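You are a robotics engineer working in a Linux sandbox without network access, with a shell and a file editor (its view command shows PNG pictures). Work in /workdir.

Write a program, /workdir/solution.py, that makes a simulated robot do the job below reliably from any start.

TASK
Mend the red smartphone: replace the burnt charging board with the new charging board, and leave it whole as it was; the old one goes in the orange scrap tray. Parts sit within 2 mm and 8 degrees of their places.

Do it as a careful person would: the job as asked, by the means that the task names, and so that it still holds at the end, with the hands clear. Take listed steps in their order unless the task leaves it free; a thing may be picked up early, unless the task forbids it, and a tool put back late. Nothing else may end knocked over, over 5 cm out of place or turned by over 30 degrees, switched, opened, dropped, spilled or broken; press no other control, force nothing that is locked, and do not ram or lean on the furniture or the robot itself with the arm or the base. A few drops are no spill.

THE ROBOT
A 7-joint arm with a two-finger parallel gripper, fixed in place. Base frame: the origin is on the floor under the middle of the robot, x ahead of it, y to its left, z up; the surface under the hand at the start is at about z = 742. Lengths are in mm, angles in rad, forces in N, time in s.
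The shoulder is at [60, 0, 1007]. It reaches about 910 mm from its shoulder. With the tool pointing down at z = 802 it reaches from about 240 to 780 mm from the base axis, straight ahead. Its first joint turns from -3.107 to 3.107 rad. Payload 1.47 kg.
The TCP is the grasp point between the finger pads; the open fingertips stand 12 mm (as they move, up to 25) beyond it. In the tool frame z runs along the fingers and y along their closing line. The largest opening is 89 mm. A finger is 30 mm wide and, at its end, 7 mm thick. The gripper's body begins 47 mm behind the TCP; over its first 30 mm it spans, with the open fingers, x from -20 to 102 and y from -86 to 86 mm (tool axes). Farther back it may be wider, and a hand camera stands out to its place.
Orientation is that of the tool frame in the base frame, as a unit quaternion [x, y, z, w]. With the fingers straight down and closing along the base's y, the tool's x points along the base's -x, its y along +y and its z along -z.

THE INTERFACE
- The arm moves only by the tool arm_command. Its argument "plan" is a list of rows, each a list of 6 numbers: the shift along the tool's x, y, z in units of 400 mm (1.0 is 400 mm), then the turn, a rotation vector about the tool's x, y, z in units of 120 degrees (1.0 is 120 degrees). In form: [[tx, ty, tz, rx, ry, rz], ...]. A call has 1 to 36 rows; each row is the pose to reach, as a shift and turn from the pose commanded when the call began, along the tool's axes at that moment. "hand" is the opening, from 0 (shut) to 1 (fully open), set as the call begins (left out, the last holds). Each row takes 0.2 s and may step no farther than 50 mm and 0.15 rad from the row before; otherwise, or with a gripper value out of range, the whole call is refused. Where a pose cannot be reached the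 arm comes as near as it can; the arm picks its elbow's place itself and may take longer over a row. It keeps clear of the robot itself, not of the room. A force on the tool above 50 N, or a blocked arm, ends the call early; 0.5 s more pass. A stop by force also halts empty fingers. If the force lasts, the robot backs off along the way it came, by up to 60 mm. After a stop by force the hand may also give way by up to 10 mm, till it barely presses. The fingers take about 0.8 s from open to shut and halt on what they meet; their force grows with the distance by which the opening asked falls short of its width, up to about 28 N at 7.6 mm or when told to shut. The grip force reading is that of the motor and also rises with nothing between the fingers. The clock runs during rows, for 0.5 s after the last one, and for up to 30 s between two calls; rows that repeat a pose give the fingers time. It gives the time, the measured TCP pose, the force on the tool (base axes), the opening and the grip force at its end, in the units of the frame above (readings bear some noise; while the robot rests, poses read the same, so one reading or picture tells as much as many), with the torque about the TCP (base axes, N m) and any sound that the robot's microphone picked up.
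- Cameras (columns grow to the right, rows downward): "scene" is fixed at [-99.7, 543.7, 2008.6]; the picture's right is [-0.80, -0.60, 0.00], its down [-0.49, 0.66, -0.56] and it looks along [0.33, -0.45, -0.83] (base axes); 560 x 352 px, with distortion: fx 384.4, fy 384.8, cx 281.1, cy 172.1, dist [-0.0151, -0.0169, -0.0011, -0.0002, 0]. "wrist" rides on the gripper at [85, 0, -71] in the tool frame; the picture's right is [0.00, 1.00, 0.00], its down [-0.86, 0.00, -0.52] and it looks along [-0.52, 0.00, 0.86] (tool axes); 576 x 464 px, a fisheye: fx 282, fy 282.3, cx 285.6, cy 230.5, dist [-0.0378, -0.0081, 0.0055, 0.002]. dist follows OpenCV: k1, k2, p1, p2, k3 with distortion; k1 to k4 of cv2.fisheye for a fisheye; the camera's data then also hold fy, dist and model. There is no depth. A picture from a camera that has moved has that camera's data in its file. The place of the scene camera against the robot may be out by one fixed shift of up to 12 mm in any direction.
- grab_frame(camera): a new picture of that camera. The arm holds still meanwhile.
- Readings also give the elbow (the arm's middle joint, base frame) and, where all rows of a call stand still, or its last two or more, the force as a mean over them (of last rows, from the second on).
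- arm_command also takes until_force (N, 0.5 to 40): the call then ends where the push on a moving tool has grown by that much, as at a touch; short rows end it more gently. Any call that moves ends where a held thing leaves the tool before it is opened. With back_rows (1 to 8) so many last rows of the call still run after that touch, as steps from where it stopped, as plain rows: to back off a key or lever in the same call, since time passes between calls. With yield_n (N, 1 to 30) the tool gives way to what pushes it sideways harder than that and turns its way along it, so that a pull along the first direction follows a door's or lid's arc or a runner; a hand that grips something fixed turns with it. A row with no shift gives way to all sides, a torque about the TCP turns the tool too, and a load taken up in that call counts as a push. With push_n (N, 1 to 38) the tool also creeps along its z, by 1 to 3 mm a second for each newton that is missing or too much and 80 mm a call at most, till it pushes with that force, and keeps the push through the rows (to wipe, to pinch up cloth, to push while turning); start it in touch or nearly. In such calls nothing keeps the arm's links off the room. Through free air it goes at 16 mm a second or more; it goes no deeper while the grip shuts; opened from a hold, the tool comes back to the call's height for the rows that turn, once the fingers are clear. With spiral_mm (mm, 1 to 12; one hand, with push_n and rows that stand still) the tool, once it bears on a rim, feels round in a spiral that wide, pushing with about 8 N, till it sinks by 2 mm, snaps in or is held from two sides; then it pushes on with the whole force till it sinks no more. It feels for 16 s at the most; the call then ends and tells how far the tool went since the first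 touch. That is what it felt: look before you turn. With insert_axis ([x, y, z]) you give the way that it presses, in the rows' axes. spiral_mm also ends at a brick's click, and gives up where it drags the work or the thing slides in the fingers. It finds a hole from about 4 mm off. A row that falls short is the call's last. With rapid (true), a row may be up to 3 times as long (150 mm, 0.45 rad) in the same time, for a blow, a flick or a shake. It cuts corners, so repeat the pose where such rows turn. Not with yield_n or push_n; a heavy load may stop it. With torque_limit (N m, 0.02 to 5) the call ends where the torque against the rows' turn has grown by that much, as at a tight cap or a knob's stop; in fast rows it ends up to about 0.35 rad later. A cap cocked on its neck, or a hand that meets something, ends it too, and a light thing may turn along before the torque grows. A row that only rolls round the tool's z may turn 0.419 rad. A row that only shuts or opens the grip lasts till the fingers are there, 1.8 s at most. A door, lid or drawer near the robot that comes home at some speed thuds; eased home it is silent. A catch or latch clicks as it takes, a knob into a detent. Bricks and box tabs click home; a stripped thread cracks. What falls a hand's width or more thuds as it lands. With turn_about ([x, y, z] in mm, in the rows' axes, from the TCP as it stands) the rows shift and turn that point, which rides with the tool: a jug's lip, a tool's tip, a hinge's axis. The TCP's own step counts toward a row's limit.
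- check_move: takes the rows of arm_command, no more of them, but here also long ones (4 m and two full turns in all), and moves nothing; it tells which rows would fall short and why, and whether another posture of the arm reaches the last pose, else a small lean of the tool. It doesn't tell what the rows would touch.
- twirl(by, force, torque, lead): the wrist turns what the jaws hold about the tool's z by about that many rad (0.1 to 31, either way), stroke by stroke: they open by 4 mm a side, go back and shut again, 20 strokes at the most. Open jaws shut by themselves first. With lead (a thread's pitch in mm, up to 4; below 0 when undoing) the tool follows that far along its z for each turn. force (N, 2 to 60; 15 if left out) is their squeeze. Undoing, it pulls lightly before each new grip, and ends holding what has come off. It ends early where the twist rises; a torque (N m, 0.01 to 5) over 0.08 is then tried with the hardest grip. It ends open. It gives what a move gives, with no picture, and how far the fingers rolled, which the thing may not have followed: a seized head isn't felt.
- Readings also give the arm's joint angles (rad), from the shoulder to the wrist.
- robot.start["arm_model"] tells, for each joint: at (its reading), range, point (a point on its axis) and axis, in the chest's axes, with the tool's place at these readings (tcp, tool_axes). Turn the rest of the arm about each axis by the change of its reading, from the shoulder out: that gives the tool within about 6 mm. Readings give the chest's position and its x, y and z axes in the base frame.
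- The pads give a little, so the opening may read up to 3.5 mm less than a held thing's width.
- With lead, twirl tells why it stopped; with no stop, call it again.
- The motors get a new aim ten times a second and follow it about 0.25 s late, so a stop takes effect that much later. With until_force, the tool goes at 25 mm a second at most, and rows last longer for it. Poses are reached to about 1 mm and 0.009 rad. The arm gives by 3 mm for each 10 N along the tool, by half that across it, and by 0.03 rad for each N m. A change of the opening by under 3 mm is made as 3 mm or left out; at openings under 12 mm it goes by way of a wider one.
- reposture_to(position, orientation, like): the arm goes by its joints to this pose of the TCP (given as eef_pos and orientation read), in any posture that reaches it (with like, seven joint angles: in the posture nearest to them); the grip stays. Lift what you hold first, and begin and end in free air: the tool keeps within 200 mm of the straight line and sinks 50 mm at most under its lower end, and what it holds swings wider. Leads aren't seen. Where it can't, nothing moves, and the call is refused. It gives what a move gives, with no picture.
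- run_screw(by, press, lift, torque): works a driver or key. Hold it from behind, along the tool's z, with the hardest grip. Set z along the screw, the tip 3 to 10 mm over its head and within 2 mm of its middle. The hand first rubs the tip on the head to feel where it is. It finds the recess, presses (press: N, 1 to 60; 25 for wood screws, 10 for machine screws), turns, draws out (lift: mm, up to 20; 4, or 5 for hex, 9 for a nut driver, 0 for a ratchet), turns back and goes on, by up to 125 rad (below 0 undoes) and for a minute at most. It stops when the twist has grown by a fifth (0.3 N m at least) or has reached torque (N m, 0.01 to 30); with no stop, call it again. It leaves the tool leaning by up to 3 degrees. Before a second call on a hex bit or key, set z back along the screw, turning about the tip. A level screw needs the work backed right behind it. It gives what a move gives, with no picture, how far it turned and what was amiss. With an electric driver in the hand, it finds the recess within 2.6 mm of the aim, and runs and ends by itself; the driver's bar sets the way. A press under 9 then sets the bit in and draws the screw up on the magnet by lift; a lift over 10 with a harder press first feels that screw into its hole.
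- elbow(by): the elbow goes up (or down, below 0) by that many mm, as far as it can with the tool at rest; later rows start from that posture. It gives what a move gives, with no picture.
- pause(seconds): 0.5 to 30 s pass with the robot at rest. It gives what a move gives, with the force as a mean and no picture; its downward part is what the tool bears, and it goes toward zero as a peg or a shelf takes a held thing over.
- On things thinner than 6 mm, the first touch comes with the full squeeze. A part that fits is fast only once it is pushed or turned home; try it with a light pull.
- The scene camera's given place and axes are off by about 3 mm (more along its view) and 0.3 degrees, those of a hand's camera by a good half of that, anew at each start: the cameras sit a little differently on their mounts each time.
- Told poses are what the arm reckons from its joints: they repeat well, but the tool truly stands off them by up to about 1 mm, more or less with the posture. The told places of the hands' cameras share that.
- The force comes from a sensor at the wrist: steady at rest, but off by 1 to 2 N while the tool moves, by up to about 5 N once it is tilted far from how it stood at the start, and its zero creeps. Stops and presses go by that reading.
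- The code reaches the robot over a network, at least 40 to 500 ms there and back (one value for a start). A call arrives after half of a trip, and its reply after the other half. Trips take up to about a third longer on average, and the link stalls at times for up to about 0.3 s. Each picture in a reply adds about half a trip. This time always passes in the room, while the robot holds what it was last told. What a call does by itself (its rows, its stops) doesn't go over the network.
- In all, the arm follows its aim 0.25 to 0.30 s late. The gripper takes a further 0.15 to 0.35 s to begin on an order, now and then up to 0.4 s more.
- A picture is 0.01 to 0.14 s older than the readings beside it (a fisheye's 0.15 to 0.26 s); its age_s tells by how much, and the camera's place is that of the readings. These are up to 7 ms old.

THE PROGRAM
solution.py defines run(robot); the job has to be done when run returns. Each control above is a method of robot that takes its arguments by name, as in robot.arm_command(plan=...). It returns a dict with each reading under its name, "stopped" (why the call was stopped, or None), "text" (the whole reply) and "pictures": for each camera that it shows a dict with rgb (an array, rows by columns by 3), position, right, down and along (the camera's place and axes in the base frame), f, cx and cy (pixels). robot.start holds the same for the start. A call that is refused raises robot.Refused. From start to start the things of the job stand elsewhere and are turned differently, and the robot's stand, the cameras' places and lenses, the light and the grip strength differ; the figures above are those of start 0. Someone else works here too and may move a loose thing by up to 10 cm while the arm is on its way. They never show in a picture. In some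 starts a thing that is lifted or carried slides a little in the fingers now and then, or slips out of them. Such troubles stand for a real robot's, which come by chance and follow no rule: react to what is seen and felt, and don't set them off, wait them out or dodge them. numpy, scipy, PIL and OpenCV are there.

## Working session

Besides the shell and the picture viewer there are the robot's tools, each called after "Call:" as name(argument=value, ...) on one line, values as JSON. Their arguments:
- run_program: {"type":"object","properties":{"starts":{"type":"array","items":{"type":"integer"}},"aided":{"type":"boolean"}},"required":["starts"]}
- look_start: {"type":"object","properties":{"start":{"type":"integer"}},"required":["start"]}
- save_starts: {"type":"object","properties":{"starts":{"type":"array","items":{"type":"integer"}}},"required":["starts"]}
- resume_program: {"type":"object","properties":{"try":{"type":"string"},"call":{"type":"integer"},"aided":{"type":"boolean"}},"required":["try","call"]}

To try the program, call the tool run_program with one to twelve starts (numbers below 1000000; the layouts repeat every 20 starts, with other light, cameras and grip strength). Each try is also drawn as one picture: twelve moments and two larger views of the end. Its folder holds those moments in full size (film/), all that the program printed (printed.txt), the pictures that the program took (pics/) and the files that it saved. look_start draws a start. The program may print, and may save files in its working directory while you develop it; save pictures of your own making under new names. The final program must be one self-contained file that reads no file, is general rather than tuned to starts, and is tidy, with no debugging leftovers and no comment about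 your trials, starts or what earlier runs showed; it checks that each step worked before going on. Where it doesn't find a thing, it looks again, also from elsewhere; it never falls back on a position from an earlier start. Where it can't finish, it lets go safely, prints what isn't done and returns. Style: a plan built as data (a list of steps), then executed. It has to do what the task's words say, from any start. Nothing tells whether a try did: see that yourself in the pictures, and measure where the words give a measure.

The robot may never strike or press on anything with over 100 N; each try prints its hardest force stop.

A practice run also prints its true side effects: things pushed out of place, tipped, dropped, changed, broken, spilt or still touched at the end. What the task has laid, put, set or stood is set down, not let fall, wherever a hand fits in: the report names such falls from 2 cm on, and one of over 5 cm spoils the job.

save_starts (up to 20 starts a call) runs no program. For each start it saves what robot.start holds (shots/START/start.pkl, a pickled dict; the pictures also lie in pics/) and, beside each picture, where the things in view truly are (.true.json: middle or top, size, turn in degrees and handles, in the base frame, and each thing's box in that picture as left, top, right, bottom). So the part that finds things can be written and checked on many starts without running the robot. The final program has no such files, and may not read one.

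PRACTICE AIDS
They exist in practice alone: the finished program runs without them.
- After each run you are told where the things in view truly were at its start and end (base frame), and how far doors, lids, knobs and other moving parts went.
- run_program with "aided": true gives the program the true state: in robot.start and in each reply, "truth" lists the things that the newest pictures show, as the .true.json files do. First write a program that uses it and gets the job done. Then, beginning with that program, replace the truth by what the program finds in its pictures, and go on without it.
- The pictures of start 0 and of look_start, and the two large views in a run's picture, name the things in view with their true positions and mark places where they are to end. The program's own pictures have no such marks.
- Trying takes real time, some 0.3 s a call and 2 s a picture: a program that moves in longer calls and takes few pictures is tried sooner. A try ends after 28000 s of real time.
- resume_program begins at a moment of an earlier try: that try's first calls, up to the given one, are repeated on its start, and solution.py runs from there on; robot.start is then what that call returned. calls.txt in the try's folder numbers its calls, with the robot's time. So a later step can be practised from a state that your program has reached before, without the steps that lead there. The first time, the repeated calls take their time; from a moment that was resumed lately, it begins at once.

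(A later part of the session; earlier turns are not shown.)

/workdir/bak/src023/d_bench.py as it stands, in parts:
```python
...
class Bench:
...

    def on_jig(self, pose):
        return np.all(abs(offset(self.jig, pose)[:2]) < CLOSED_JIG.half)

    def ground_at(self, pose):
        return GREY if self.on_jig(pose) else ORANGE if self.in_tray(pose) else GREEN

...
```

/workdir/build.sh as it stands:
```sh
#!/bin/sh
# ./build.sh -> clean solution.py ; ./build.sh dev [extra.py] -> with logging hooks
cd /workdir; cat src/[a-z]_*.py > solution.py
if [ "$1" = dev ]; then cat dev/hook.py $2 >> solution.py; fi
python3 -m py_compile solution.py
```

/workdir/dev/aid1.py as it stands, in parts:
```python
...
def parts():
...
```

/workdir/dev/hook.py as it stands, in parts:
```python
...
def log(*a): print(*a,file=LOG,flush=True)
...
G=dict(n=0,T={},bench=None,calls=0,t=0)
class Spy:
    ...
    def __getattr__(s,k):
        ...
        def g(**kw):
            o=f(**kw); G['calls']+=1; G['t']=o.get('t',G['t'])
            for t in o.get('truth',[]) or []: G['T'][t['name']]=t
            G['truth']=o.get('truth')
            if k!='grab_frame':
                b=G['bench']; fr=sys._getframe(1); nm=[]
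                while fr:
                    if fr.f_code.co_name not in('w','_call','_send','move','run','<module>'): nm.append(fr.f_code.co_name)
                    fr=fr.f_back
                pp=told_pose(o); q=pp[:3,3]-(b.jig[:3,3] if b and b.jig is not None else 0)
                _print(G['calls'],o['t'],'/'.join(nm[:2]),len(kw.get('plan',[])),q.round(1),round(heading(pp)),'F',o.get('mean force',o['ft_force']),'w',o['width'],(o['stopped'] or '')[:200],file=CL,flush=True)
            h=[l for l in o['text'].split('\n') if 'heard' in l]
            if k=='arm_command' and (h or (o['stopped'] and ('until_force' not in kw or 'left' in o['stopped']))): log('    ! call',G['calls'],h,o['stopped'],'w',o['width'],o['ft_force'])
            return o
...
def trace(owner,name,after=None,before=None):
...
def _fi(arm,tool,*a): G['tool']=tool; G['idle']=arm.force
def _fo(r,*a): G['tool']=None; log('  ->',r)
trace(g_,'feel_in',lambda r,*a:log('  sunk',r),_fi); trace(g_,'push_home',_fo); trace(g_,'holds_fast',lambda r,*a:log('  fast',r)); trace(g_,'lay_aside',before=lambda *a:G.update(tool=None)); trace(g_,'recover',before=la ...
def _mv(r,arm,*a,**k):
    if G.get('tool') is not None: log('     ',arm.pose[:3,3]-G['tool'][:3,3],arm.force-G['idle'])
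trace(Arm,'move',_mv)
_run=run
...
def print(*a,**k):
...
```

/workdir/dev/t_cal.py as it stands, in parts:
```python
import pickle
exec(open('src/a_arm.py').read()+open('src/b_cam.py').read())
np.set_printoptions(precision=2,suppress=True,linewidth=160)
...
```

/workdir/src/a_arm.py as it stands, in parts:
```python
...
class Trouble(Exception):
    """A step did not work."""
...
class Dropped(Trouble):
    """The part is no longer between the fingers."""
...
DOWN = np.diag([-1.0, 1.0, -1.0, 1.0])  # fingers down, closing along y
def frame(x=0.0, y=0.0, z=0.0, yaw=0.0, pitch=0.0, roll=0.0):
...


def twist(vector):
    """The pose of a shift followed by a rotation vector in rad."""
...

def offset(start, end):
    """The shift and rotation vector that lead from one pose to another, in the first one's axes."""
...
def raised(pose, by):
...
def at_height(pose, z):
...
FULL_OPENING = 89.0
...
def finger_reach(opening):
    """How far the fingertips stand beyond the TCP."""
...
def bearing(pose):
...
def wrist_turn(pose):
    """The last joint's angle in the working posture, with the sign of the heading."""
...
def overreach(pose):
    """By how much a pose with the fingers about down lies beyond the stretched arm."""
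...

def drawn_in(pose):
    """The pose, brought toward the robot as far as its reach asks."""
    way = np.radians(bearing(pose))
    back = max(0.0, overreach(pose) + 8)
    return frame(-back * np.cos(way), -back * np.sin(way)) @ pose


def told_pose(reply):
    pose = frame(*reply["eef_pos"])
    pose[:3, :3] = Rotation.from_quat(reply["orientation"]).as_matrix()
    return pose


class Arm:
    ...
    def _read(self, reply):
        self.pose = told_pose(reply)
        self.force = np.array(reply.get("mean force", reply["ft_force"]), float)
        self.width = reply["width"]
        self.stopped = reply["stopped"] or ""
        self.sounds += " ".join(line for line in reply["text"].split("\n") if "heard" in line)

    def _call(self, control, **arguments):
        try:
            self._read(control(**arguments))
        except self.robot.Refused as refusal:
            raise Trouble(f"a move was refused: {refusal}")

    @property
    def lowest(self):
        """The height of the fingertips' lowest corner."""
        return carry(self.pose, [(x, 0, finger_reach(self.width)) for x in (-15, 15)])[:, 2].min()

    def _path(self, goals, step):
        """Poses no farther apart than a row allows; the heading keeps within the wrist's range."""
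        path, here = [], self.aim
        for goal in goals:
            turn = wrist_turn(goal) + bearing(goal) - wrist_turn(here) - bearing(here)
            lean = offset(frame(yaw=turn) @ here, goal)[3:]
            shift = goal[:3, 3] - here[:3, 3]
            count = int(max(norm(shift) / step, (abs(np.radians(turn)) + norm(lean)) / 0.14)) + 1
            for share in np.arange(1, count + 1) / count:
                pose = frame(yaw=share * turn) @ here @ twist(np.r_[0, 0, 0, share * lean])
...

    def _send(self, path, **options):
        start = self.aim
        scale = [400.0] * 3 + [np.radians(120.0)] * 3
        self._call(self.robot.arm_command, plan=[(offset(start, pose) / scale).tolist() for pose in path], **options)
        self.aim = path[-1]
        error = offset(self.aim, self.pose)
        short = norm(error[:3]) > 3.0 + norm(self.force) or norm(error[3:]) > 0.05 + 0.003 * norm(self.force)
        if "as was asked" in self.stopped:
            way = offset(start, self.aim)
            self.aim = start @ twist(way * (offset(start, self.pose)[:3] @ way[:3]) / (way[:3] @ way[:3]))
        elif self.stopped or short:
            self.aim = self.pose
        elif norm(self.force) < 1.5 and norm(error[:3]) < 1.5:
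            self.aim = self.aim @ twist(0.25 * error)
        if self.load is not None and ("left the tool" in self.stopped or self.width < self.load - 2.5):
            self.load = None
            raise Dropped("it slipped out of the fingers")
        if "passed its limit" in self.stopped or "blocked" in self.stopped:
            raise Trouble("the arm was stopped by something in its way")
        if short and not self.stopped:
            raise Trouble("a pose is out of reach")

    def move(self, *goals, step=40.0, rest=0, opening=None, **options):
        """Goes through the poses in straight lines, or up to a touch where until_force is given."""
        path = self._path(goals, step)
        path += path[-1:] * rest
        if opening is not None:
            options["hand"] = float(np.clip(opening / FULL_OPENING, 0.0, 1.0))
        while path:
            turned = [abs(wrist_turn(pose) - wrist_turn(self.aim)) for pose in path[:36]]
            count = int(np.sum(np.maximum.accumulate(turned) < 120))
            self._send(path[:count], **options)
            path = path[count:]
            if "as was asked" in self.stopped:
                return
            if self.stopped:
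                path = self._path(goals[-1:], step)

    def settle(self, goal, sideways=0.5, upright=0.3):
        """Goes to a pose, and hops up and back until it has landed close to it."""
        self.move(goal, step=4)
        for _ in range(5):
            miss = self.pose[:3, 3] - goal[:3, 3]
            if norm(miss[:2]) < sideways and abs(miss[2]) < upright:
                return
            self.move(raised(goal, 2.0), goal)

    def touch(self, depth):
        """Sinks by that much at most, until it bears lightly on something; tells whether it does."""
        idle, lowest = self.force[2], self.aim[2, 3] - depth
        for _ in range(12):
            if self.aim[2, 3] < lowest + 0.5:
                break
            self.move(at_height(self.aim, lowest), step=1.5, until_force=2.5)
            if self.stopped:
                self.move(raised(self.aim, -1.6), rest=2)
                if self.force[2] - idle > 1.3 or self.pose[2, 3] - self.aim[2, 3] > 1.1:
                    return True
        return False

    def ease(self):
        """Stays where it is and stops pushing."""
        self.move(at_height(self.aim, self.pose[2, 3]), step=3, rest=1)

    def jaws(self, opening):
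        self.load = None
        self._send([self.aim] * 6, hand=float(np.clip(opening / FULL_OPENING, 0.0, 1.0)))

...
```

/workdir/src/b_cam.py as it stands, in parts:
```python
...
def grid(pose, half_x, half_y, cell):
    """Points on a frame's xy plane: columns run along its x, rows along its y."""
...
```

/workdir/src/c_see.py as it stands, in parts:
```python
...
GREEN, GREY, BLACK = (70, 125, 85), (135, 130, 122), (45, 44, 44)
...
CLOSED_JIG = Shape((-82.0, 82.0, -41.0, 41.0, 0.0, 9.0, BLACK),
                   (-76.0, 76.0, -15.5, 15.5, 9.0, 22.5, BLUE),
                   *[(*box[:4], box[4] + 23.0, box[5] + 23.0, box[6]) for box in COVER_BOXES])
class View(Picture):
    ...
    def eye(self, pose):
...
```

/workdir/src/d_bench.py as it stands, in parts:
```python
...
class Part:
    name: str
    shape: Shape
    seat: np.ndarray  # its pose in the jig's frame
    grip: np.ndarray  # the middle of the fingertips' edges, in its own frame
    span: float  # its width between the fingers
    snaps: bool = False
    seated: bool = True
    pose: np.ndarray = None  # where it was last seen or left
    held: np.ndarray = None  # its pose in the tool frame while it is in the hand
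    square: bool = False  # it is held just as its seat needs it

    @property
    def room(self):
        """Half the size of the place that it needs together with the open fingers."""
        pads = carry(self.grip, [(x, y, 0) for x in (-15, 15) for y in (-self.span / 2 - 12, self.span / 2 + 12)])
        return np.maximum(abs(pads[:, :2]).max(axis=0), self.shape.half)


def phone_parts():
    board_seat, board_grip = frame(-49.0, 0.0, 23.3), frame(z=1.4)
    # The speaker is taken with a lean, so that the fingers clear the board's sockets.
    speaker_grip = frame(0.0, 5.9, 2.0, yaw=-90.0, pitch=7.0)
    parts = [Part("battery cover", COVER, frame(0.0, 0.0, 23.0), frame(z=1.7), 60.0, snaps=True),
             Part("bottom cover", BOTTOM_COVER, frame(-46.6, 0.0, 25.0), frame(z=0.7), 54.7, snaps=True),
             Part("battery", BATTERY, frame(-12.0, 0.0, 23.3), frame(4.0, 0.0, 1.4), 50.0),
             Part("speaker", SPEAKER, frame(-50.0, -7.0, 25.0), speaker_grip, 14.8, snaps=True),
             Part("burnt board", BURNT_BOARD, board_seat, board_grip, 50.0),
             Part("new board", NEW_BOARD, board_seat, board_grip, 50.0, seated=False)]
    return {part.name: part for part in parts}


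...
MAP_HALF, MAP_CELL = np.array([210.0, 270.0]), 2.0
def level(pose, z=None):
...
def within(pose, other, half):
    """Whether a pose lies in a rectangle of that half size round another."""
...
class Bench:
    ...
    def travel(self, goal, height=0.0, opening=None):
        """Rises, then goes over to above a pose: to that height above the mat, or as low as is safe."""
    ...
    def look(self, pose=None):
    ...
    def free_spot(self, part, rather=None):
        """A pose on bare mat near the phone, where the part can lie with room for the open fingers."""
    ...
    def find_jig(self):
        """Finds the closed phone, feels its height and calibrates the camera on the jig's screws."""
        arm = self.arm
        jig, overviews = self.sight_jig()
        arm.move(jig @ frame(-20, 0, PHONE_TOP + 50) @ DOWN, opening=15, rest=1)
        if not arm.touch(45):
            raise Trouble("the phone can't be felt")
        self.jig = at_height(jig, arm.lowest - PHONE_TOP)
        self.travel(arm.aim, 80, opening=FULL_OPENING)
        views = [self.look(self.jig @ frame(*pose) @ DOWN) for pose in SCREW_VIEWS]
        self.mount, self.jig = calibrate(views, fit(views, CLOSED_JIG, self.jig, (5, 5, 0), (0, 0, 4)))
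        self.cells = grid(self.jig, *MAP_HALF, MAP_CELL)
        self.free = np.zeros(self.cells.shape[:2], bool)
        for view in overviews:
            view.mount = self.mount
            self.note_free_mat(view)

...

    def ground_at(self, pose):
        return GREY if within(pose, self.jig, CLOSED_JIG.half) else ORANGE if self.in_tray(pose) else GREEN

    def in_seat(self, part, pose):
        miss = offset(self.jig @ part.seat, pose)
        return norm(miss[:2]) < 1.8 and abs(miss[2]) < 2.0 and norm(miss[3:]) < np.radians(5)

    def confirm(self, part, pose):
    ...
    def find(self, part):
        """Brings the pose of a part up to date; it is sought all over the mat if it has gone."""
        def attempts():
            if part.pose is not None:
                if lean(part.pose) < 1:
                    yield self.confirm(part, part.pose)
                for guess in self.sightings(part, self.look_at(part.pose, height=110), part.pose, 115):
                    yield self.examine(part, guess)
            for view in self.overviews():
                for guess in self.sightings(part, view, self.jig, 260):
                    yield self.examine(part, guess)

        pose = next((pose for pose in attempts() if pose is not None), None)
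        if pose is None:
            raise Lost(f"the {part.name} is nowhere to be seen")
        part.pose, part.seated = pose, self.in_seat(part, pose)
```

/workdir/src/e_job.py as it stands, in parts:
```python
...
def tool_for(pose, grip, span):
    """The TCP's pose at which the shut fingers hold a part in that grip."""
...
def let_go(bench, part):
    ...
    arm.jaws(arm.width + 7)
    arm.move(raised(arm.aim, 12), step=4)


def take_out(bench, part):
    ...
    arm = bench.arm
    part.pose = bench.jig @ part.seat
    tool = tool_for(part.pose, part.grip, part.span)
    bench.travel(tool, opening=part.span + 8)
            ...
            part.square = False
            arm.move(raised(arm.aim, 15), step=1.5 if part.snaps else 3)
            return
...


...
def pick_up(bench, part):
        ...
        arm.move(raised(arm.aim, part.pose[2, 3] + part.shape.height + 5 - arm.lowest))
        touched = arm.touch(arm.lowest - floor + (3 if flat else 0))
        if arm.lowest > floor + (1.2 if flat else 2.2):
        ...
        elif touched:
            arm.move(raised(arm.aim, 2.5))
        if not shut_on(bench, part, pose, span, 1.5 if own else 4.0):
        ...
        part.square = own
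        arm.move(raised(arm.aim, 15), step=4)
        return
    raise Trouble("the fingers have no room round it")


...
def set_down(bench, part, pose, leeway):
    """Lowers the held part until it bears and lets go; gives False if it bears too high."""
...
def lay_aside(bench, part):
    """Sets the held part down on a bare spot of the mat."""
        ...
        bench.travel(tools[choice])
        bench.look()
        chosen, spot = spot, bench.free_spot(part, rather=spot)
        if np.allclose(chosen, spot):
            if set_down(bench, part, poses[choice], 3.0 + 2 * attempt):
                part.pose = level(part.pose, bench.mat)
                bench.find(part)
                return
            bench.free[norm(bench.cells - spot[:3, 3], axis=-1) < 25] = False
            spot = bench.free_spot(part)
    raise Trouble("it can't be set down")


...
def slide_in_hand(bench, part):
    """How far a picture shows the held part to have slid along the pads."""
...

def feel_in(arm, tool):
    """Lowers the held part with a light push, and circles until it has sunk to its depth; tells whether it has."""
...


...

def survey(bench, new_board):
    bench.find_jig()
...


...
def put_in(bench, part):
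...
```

```bash
cd /workdir && python3 - <<'E'
s=open('src/a_arm.py').read()
a=s.index("def drawn_in(pose):"); b=s.index("def told_pose")
s=s[:a]+'''def inward(pose, by):
    way = np.radians(bearing(pose))
    return frame(-by * np.cos(way), -by * np.sin(way)) @ pose


def drawn_in(pose):
    """The pose, brought toward the robot as far as its reach asks."""
    return inward(pose, max(0.0, overreach(pose) + 8))


def pressing(pose, depth):
    """The aim that presses straight down at a pose, given that the arm yields outward as well as upward."""
    return inward(raised(pose, -depth), 0.28 * depth)


'''+s[b:]
a=s.index("    def _send(self"); b=s.index("    def settle(self")
s=s[:a]+'''    def _send(self, path, **options):
        start = self.aim
        scale = [400.0] * 3 + [np.radians(120.0)] * 3
        self._call(self.robot.arm_command, plan=[(offset(start, pose) / scale).tolist() for pose in path], **options)
        self.aim = self.pose if self.stopped else path[-1]
        if self.touched:
            way = offset(start, path[-1])
            self.aim = start @ twist(way * (offset(start, self.pose)[:3] @ way[:3]) / (way[:3] @ way[:3]))
        if self.load is not None and ("left the tool" in self.stopped or self.width < self.load - 2.5):
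            self.load = None
            raise Dropped("it slipped out of the fingers")
        if self.stopped and not self.touched and "left the tool" not in self.stopped:
            raise Trouble("the arm was stopped by something in its way")

    def drive(self, *goals, step=1.5, rest=0, **options):
        """Takes the aim through the poses in straight lines; the tool may bear on something meanwhile."""
        path = self._path(goals, step)
        path += path[-1:] * rest
        while path:
            turned = [abs(wrist_turn(pose) - wrist_turn(self.aim)) for pose in path[:36]]
            count = int(np.sum(np.maximum.accumulate(turned) < 120))
            self._send(path[:count], **options)
            if self.touched:
                return
            path = self._path(goals[-1:], step) if self.stopped else path[count:]

    def move(self, *goals, step=40.0, rest=0, opening=None):
        """Goes through the poses in free air, and sets the reckoned aim right by where the tool arrives."""
        options = {} if opening is None else {"hand": min(opening / FULL_OPENING, 1.0)}
        for _ in range(2):
            self.drive(*goals, step=step, rest=rest, **options)
            error = offset(self.aim, self.pose)
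            if norm(error[:3]) < 3.0 + norm(self.force) and norm(error[3:]) < 0.05:
                if norm(self.force) < 2.5:
                    self.aim = self.aim @ twist(error * (0.25 if norm(error[:3]) < 1.3 else 1.0))
                return
            if norm(self.force) > 8:
                raise Trouble("something is in the hand's way")
            self.aim, goals = self.pose, goals[-1:]
        raise Trouble("a pose is out of reach")

'''+s[b:]
a=s.index("    def touch(self"); b=s.index("    def jaws(self")
s=s[:a]+'''    def touch(self, depth):
        """Sinks by that much at most, until it bears lightly on something; tells whether it does."""
        idle, lowest = self.force[2], self.aim[2, 3] - depth
        for _ in range(12):
            if self.aim[2, 3] < lowest + 0.5:
                break
            self.drive(at_height(self.aim, lowest), until_force=2.5)
            if self.touched:
                self.drive(pressing(self.aim, 1.6), rest=2)
                if self.force[2] - idle > 1.3 or self.pose[2, 3] - self.aim[2, 3] > 1.1:
                    return True
        return False

    def ease(self):
        """Stays where it is and all but stops pushing."""
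        self.drive(raised(self.pose, -0.4), step=3, rest=1)

'''+s[b:]
s=s.replace('''        self.stopped = reply["stopped"] or ""
''','''        self.stopped = reply["stopped"] or ""
        self.touched = "as was asked" in self.stopped
''')
s=s.replace('''    @property
    def lowest(self):''','''    @property
    def latched(self):
        """Whether the last that was heard of a catch is that it took."""
        return self.sounds.rfind("snap") > self.sounds.rfind("pop")

    @property
    def lowest(self):''')
open('src/a_arm.py','w').write(s)

s=open('src/d_bench.py').read()
s=s.replace("frame(0.0, 5.9, 2.0, yaw=-90.0","frame(0.0, 5.9, 2.3, yaw=-90.0")
s=s.replace('''    def in_seat(self, part, pose):
        miss = offset(self.jig @ part.seat, pose)
        return norm(miss[:2]) < 1.8 and abs(miss[2]) < 2.0 and norm(miss[3:]) < np.radians(5)
''','''    def at_seat(self, part, shift, turn):
        miss = offset(self.jig @ part.seat, part.pose)
        return norm(miss[:3]) < shift and norm(miss[3:]) < np.radians(turn)
''')
s=s.replace("        part.pose, part.seated = pose, self.in_seat(part, pose)","        part.pose = pose\n        part.seated = self.at_seat(part, 1.8, 5)")
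s=s.replace('''        self.cells = grid(self.jig, *MAP_HALF, MAP_CELL)
''','''        for part in self.parts.values():
            part.pose = self.jig @ part.seat if part.seated else None
        self.cells = grid(self.jig, *MAP_HALF, MAP_CELL)
''')
s=s.replace('''    def ground_at(self, pose):
        return GREY if within(pose, self.jig, CLOSED_JIG.half) else''','''    def on_jig(self, pose):
        return within(pose, self.jig, CLOSED_JIG.half)

    def ground_at(self, pose):
        return GREY if self.on_jig(pose) else''')
s=s.replace("    snaps: bool = False\n","    snaps: bool = False\n    covers: str = None  # the part that has to be in before it\n")
s=s.replace('60.0, snaps=True)','60.0, True, "bottom cover")').replace('54.7, snaps=True)','54.7, True, "battery")').replace('frame(4.0, 0.0, 1.4), 50.0)','frame(4.0, 0.0, 1.4), 50.0, False, "speaker")').replace('14.8, snaps=True)','14.8, True, "new board")')
open('src/d_bench.py','w').write(s)

s=open('src/e_job.py').read()
s=s.replace('''    part.pose = bench.jig @ part.seat
    tool = tool_for(part.pose''','''    part.pose = level(part.pose, bench.mat + part.seat[2, 3])
    tool = tool_for(part.pose''')
s=s.replace("arm.move(raised(arm.aim, 15), step=1.5 if part.snaps else 3)","arm.drive(raised(arm.aim, 18), step=1.5 if part.snaps else 3)")
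s=s.replace("    arm.move(raised(arm.aim, 12), step=4)\n","    arm.drive(raised(arm.aim, 12), step=4)\n")
s=s.replace("        arm.move(raised(arm.aim, 15), step=4)\n","        arm.drive(raised(arm.aim, 15), step=4)\n")
s=s.replace("arm.touch(arm.lowest - floor + (3 if flat else 0))","arm.touch(arm.lowest - floor + (3 if flat else -1 if bench.on_jig(part.pose) else 0))")
s=s.replace("            arm.move(raised(arm.aim, 2.5))","            arm.drive(raised(arm.aim, 2.5))")
s=s.replace('''        bench.look()
        chosen, spot = spot, bench.free_spot(part, rather=spot)
        if np.allclose(chosen, spot):
            if set_down(bench, part, poses[choice], 3.0 + 2 * attempt):
                part.pose = level(part.pose, bench.mat)
                bench.find(part)
                return
            bench.free[norm(bench.cells - spot[:3, 3], axis=-1) < 25] = False
            spot = bench.free_spot(part)
''','''        if attempt < 2:
            bench.look()
            chosen, spot = spot, bench.free_spot(part, rather=spot)
            if not np.allclose(chosen, spot):
                continue
        if set_down(bench, part, poses[choice], 3.0 + 2 * attempt):
            part.pose = level(part.pose, bench.mat)
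            bench.find(part)
            return
        bench.free[norm(bench.cells - spot[:3, 3], axis=-1) < 25] = False
        spot = bench.free_spot(part)
''')
a=s.index("def feel_in("); b=s.index("def survey(")
s=s[:a]+'''def feel_in(arm, tool, gap):
    """Lowers the held part with a light push, and circles until it is within that gap of its depth."""
    pushed = pressing(tool, 1.2)
    arm.drive(pushed, rest=2)
    for yaw in (0.0, 0.7, -0.7):
        for radius in (0.8, 1.4):
            if arm.pose[2, 3] - tool[2, 3] < gap:
                return True
            ring = [frame(radius * np.cos(turn), radius * np.sin(turn)) @ pushed @ frame(yaw=yaw)
                    for turn in np.radians(np.arange(0, 361, 30))]
            arm.drive(*ring, pushed, rest=2)
    return arm.pose[2, 3] - tool[2, 3] < gap


def push_home(arm, idle, most):
    """Pushes straight down, step by step, until the catch takes or gives way, or the push is that hard."""
    for _ in range(20):
        push, height = arm.force - idle, arm.pose[2, 3]
        if arm.latched or push[2] > most:
            break
        arm.drive(frame(0.08 * push[0], 0.08 * push[1]) @ pressing(arm.aim, 2.0), rest=2)
        if height - arm.pose[2, 3] > 0.55 and arm.load is not None:
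            break
    arm.ease()


def press_on(bench, part):
    """Presses a part home with the tips of the shut fingers."""
    arm = bench.arm
    tool = bench.jig @ part.seat @ frame(z=part.shape.height + finger_reach(0)) @ DOWN
    bench.travel(tool, opening=0)
    arm.settle(raised(tool, 7), upright=0.6)
    idle = arm.force
    if arm.touch(10) and arm.pose[2, 3] < tool[2, 3] + 3:
        push_home(arm, idle, 40)
    bench.travel(tool, opening=part.span + 8)


def refit(bench, part):
    """Puts the held part into its seat; if that fails, the part is laid aside to be taken anew."""
    arm = bench.arm
    seat = bench.jig @ part.seat
    if part.square:
        # Shutting has centred the part between the fingers and turned it square to them.
        held = inv(tool_for(np.eye(4), part.grip, part.span))
        held = min((held, frame(yaw=180) @ held), key=lambda pose: norm(offset(pose, part.held)[3:]))
        held[[0, 2], 3] = part.held[[0, 2], 3]
        part.held, tool = held, seat @ inv(held)
        bench.travel(tool)
        arm.settle(raised(tool, 9), upright=0.6)
        if abs(slide_in_hand(bench, part)) < 1.5:
            arm.sounds, idle = "", arm.force
            if feel_in(arm, tool, 2.4 if part.snaps else 0.85):
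                push_home(arm, idle, 30 if part.snaps else 0)
                let_go(bench, part)
                part.pose = seat
                if part.snaps and not arm.latched:
                    press_on(bench, part)
                bench.find(part)
                if part.seated and (arm.latched or not part.snaps):
                    return
                raise Trouble("it does not sit in its place")
            arm.drive(raised(tool, 12), step=3)
    lay_aside(bench, part)
    raise Trouble("it has to be taken anew")


# ---------------------------------------------------------------- the job

def recover(bench, part):
    """After a mishap: gets the hand up and clear, and notes where a lost part should be sought."""
    arm = bench.arm
    if part.held is not None and arm.load is None:
        pose, seat = arm.pose @ part.held, bench.jig @ part.seat
        part.pose, part.held = seat if within(pose, seat, 4) else level(pose, bench.mat), None
    if part.held is None:
        part.seated = False
        arm.jaws(max(arm.width, part.span + 8))
    bench.travel(arm.aim)


def check_beneath(bench, part):
    """Makes sure that the part which this one will cover is still in its place."""
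    beneath = bench.parts.get(part.covers)
    if beneath and not bench.on_jig(part.pose):
        bench.find(beneath)
        if not beneath.seated:
            put_in(bench, beneath)


def move_part(bench, part, deliver):
    """Takes a part and delivers it; after a mishap it is sought and taken anew."""
    for attempt in range(10):
        try:
            if attempt:
                recover(bench, part)
            if part.held is None:
                if attempt and deliver is refit:
                    check_beneath(bench, part)
                if not part.seated:
                    bench.find(part)
                (take_out if bench.at_seat(part, 5, 10) else pick_up)(bench, part)
            deliver(bench, part)
            return
        except Lost:
            raise
        except Trouble as trouble:
            print(f"The {part.name}: {trouble}.")
    raise Trouble(f"the {part.name} could not be moved")


'''+s[b:]
open('src/e_job.py','w').write(s)

s=open('dev/hook.py').read()
s=s.replace("trace(g_,'holds_fast',lambda r,*a:log('  fast',r)); ","trace(g_,'press_on',lambda r,b,p:log('  pressed',b.arm.latched),before=lambda b,p:G.update(tool=b.jig@p.seat@frame(z=p.shape.height+24)@DOWN)); ")
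s=s.replace("def _fo(r,*a): G['tool']=None; log('  ->',r)","def _fo(r,arm,*a): G['tool']=None; log('  ->',arm.latched)").replace("trace(Arm,'move',_mv)","trace(Arm,'drive',_mv)").replace("'move','run'","'move','drive','run'")
open('dev/hook.py','w').write(s)
E
./build.sh dev; cat > dev/rep.sh <<'E'
#!/bin/sh
# compact report of a run
for d in runs/$1_*; do echo "## $d $(tail -1 $d/log.txt)"; awk '/^jig/{print;next} /==/{printf "\n%s %s: ",$2,$3} /shut False/{printf "MISS(w%s) ",$4} /  hold/{printf "H%s ",$3;n=0;f=1;next} /^      \[/{gsub(/\[ +/,"[");if(f){printf "%s %s %s ",$1,$2,$3;f=0};n++;last=$NF;if(last=="]")last=$(NF-1);if(last+0>mx)mx=last+0} /sunk/{printf "sunk=%s/%d ",substr($2,1,1),n} /->  *(True|False)$/{printf "lat=%s F%d ",substr($2,1,1),mx;mx=0} /pressed/{printf "PRESSED=%s ",$2} /PRINT/{printf "<%s> ",substr($0,11,48)} /examine/{printf "ex "}' $d/log.txt | grep -v ': $' | grep -v '^$'; echo; done
E
chmod +x dev/rep.sh
```

```text
(no output)
```

Call:
run_program(starts=[1,7,19,16], aided=true)

```text
start 1: the program ran to its end; ended at 468 s after 280 calls; force stops 0; side effects: none; picture: runs/026_start1/film.png
truly, at the start (base frame, mm): new charging board middle [495.0, 122.0, 744.0], turned -96.0 degrees; battery cover middle [470.0, 300.0, 769.0], turned -90.0 degrees; orange scrap tray top [400.0, 168.0, 746.0], turned -14.0 degrees; scrap tray middle [400.0, 168.0, 752.0], turned -14.0 degrees; white plug middle [444.0, 42.0, 746.0], turned 0.0 degrees; black plug middle [396.0, 44.0, 748.0], turned 0.0 degrees; yellow plug middle [348.0, 44.0, 748.0], turned 0.0 degrees; red plug middle [300.0, 44.0, 748.0], turned 0.0 degrees; leaflet middle [745.0, 404.0, 873.0], turned -92.0 degrees
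truly, at the end (base frame, mm): battery cover middle [470.0, 300.0, 769.0], turned -90.0 degrees; burnt charging board middle [400.0, 168.0, 748.0], turned 166.0 degrees; orange scrap tray top [400.0, 168.0, 746.0], turned -14.0 degrees; scrap tray middle [400.0, 168.0, 752.0], turned -14.0 degrees; black plug middle [396.0, 44.0, 748.0], turned 0.0 degrees; yellow plug middle [348.0, 44.0, 748.0], turned 0.0 degrees; white plug middle [444.0, 42.0, 746.0], turned 0.0 degrees; red plug middle [300.0, 44.0, 748.0], turned 0.0 degrees; leaflet middle [745.0, 404.0, 873.0], turned -92.0 degrees
The new board: it has to be taken anew.
The phone is whole again with the new charging board, and the burnt one lies in the scrap tray.

start 7: the program ran to its end; ended at 410 s after 259 calls; force stops 0; side effects: none; picture: runs/026_start7/film.png
truly, at the start (base frame, mm): new charging board middle [663.0, 246.0, 744.0], turned -105.0 degrees; battery cover middle [620.0, 400.0, 769.0], turned -90.0 degrees; orange scrap tray top [554.0, 269.0, 746.0], turned -99.0 degrees; red plug middle [450.0, 144.0, 748.0], turned 0.0 degrees; yellow plug middle [498.0, 144.0, 748.0], turned 0.0 degrees; black plug middle [546.0, 144.0, 748.0], turned 0.0 degrees; white plug middle [594.0, 142.0, 746.0], turned 0.0 degrees; scrap tray middle [554.0, 269.0, 752.0], turned -99.0 degrees
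truly, at the end (base frame, mm): battery cover middle [620.0, 400.0, 769.0], turned -90.0 degrees; burnt charging board middle [553.0, 270.0, 748.0], turned -99.0 degrees; orange scrap tray top [554.0, 269.0, 746.0], turned -99.0 degrees; scrap tray middle [554.0, 269.0, 752.0], turned -99.0 degrees; black plug middle [546.0, 144.0, 748.0], turned 0.0 degrees; white plug middle [594.0, 142.0, 746.0], turned 0.0 degrees; yellow plug middle [498.0, 144.0, 748.0], turned 0.0 degrees; red plug middle [450.0, 144.0, 748.0], turned 0.0 degrees; leaflet middle [889.0, 557.0, 873.0], turned -87.0 degrees
The phone is whole again with the new charging board, and the burnt one lies in the scrap tray.

start 19: the program ran to its end; ended at 479 s after 281 calls; force stops 0; side effects: none; picture: runs/026_start19/film.png
truly, at the start (base frame, mm): new charging board middle [586.0, 201.0, 750.0], turned -122.0 degrees; battery cover middle [570.0, 350.0, 769.0], turned -90.0 degrees; orange scrap tray top [440.0, 401.0, 746.0], turned 64.0 degrees; red plug middle [400.0, 94.0, 748.0], turned 0.0 degrees; yellow plug middle [448.0, 94.0, 748.0], turned 0.0 degrees; black plug middle [496.0, 94.0, 748.0], turned 0.0 degrees; white plug middle [544.0, 92.0, 746.0], turned 0.0 degrees
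truly, at the end (base frame, mm): battery cover middle [570.0, 350.0, 769.0], turned -90.0 degrees; burnt charging board middle [437.0, 400.0, 748.0], turned -116.0 degrees; orange scrap tray top [440.0, 401.0, 746.0], turned 64.0 degrees; scrap tray middle [440.0, 401.0, 752.0], turned 64.0 degrees; yellow plug middle [448.0, 94.0, 748.0], turned 0.0 degrees; red plug middle [400.0, 94.0, 748.0], turned 0.0 degrees; black plug middle [496.0, 94.0, 748.0], turned 0.0 degrees; white plug middle [544.0, 92.0, 746.0], turned 0.0 degrees; leaflet middle [848.0, 395.0, 873.0], turned -97.0 degrees
The new board: it has to be taken anew.
The phone is whole again with the new charging board, and the burnt one lies in the scrap tray.

start 16: the program ran to its end; ended at 495 s after 260 calls; force stops 0; side effects: none; picture: runs/026_start16/film.png
truly, at the start (base frame, mm): new charging board middle [518.0, 271.0, 744.0], turned -55.0 degrees; battery cover middle [570.0, 400.0, 769.0], turned -90.0 degrees; orange scrap tray top [434.0, 433.0, 746.0], turned 87.0 degrees; scrap tray middle [434.0, 433.0, 752.0], turned 87.0 degrees; red plug middle [400.0, 144.0, 748.0], turned 0.0 degrees
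truly, at the end (base frame, mm): battery cover middle [570.0, 400.0, 769.0], turned -90.0 degrees; burnt charging board middle [433.0, 433.0, 748.0], turned -93.0 degrees; orange scrap tray top [434.0, 433.0, 746.0], turned 87.0 degrees; scrap tray middle [434.0, 433.0, 752.0], turned 87.0 degrees; yellow plug middle [448.0, 144.0, 748.0], turned 0.0 degrees; red plug middle [400.0, 144.0, 748.0], turned 0.0 degrees; black plug middle [496.0, 144.0, 748.0], turned 0.0 degrees; white plug middle [544.0, 142.0, 746.0], turned 0.0 degrees; leaflet middle [883.0, 396.0, 873.0], turned -81.0 degrees
The phone is whole again with the new charging board, and the burnt one lies in the scrap tray.
```

```bash
cd /workdir && dev/rep.sh 026
```

```text
## runs/026_start1 end calls 280 t 467.6 cpu 25
jig [469.95 299.28 742.04] -0.03 mount [ 0.13 -1.17  0.79  0.08  0.03  0.16]
ex 
new board: <new board: it has to be taken anew.> H0.21 [-0.29 0.3 0.28] sunk=T/1 lat=F F3 
speaker refit: H-0.27 [0.25 0.33 0.57] sunk=T/1 lat=F F16 
battery refit: H-0.46 [0.03 0.22 0.25] sunk=T/1 lat=F F2 
bottom cover: H0.4 [0.61 0.2 1.05] sunk=T/1 lat=T F17 
battery cover: H-0.54 [0.3 0.32 1.5 sunk=T/1 lat=T F22 <phone is whole again with the new charging board> 

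## runs/026_start16 end calls 260 t 494.8 cpu 24
jig [570.13 399.64 742.25] -0.32 mount [ 1.16 -0.03 -1.65  0.47  0.    0.25]
ex 
new board: H0.4 [-0.05 0.18 0.02] sunk=T/1 lat=F F2 
speaker refit: H-0.52 [0.1 0.08 0.56] sunk=T/1 lat=T F8 
battery refit: H-0.69 [-0.17 -0.08 -0.14] sunk=T/1 lat=F F2 
bottom cover: H-0.12 [0.74 0.4 1.05] sunk=T/1 lat=T F12 
battery cover: H-0.28 [0.53 0.36 1.96] sunk=T/1 lat=T F21 <phone is whole again with the new charging board> 

## runs/026_start19 end calls 281 t 479.0 cpu 32
jig [570.51 349.38 741.97] 0.03 mount [ 0.28  2.3  -0.37  0.39  0.1  -0.07]
ex 
new board: ex <new board: it has to be taken anew.> H0.66 [0.03 0.44 0.77] sunk=T/1 lat=F F3 
speaker refit: H0.23 [0.49 0.21 0.64] sunk=T/1 lat=T F5 
battery refit: H-0.51 [0.38 0.52 1.02] sunk=T/2 lat=F F3 
bottom cover: H0.55 [0.49 0.34 1.01] sunk=T/1 lat=T F7 
battery cover: H-0.69 [0.19 0.22 1.86] sunk=T/1 lat=T F22 <phone is whole again with the new charging board> 

## runs/026_start7 end calls 259 t 410.2 cpu 24
jig [620.08 399.25 741.31] -0.1 mount [ 2.25  1.04 -0.72 -0.01  0.02 -0.06]
ex 
new board: H0.09 [-0.29 -0.03 0.07] sunk=T/1 lat=F F1 
speaker refit: H0.19 [0.42 -0.08 0.88] sunk=T/1 lat=F F12 
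battery refit: H-0.42 [0.03 0.24 0.29] sunk=T/1 lat=F F2 
bottom cover: H0.26 [0.12 0.07 1.16] sunk=T/1 lat=T F12 
battery cover: H-0.51 [0.54 0.25 1.62] sunk=T/1 lat=T F13 <phone is whole again with the new charging board> 
```

```bash
cd /workdir && cp -r src bak/src026
```

```text
(no output)
```

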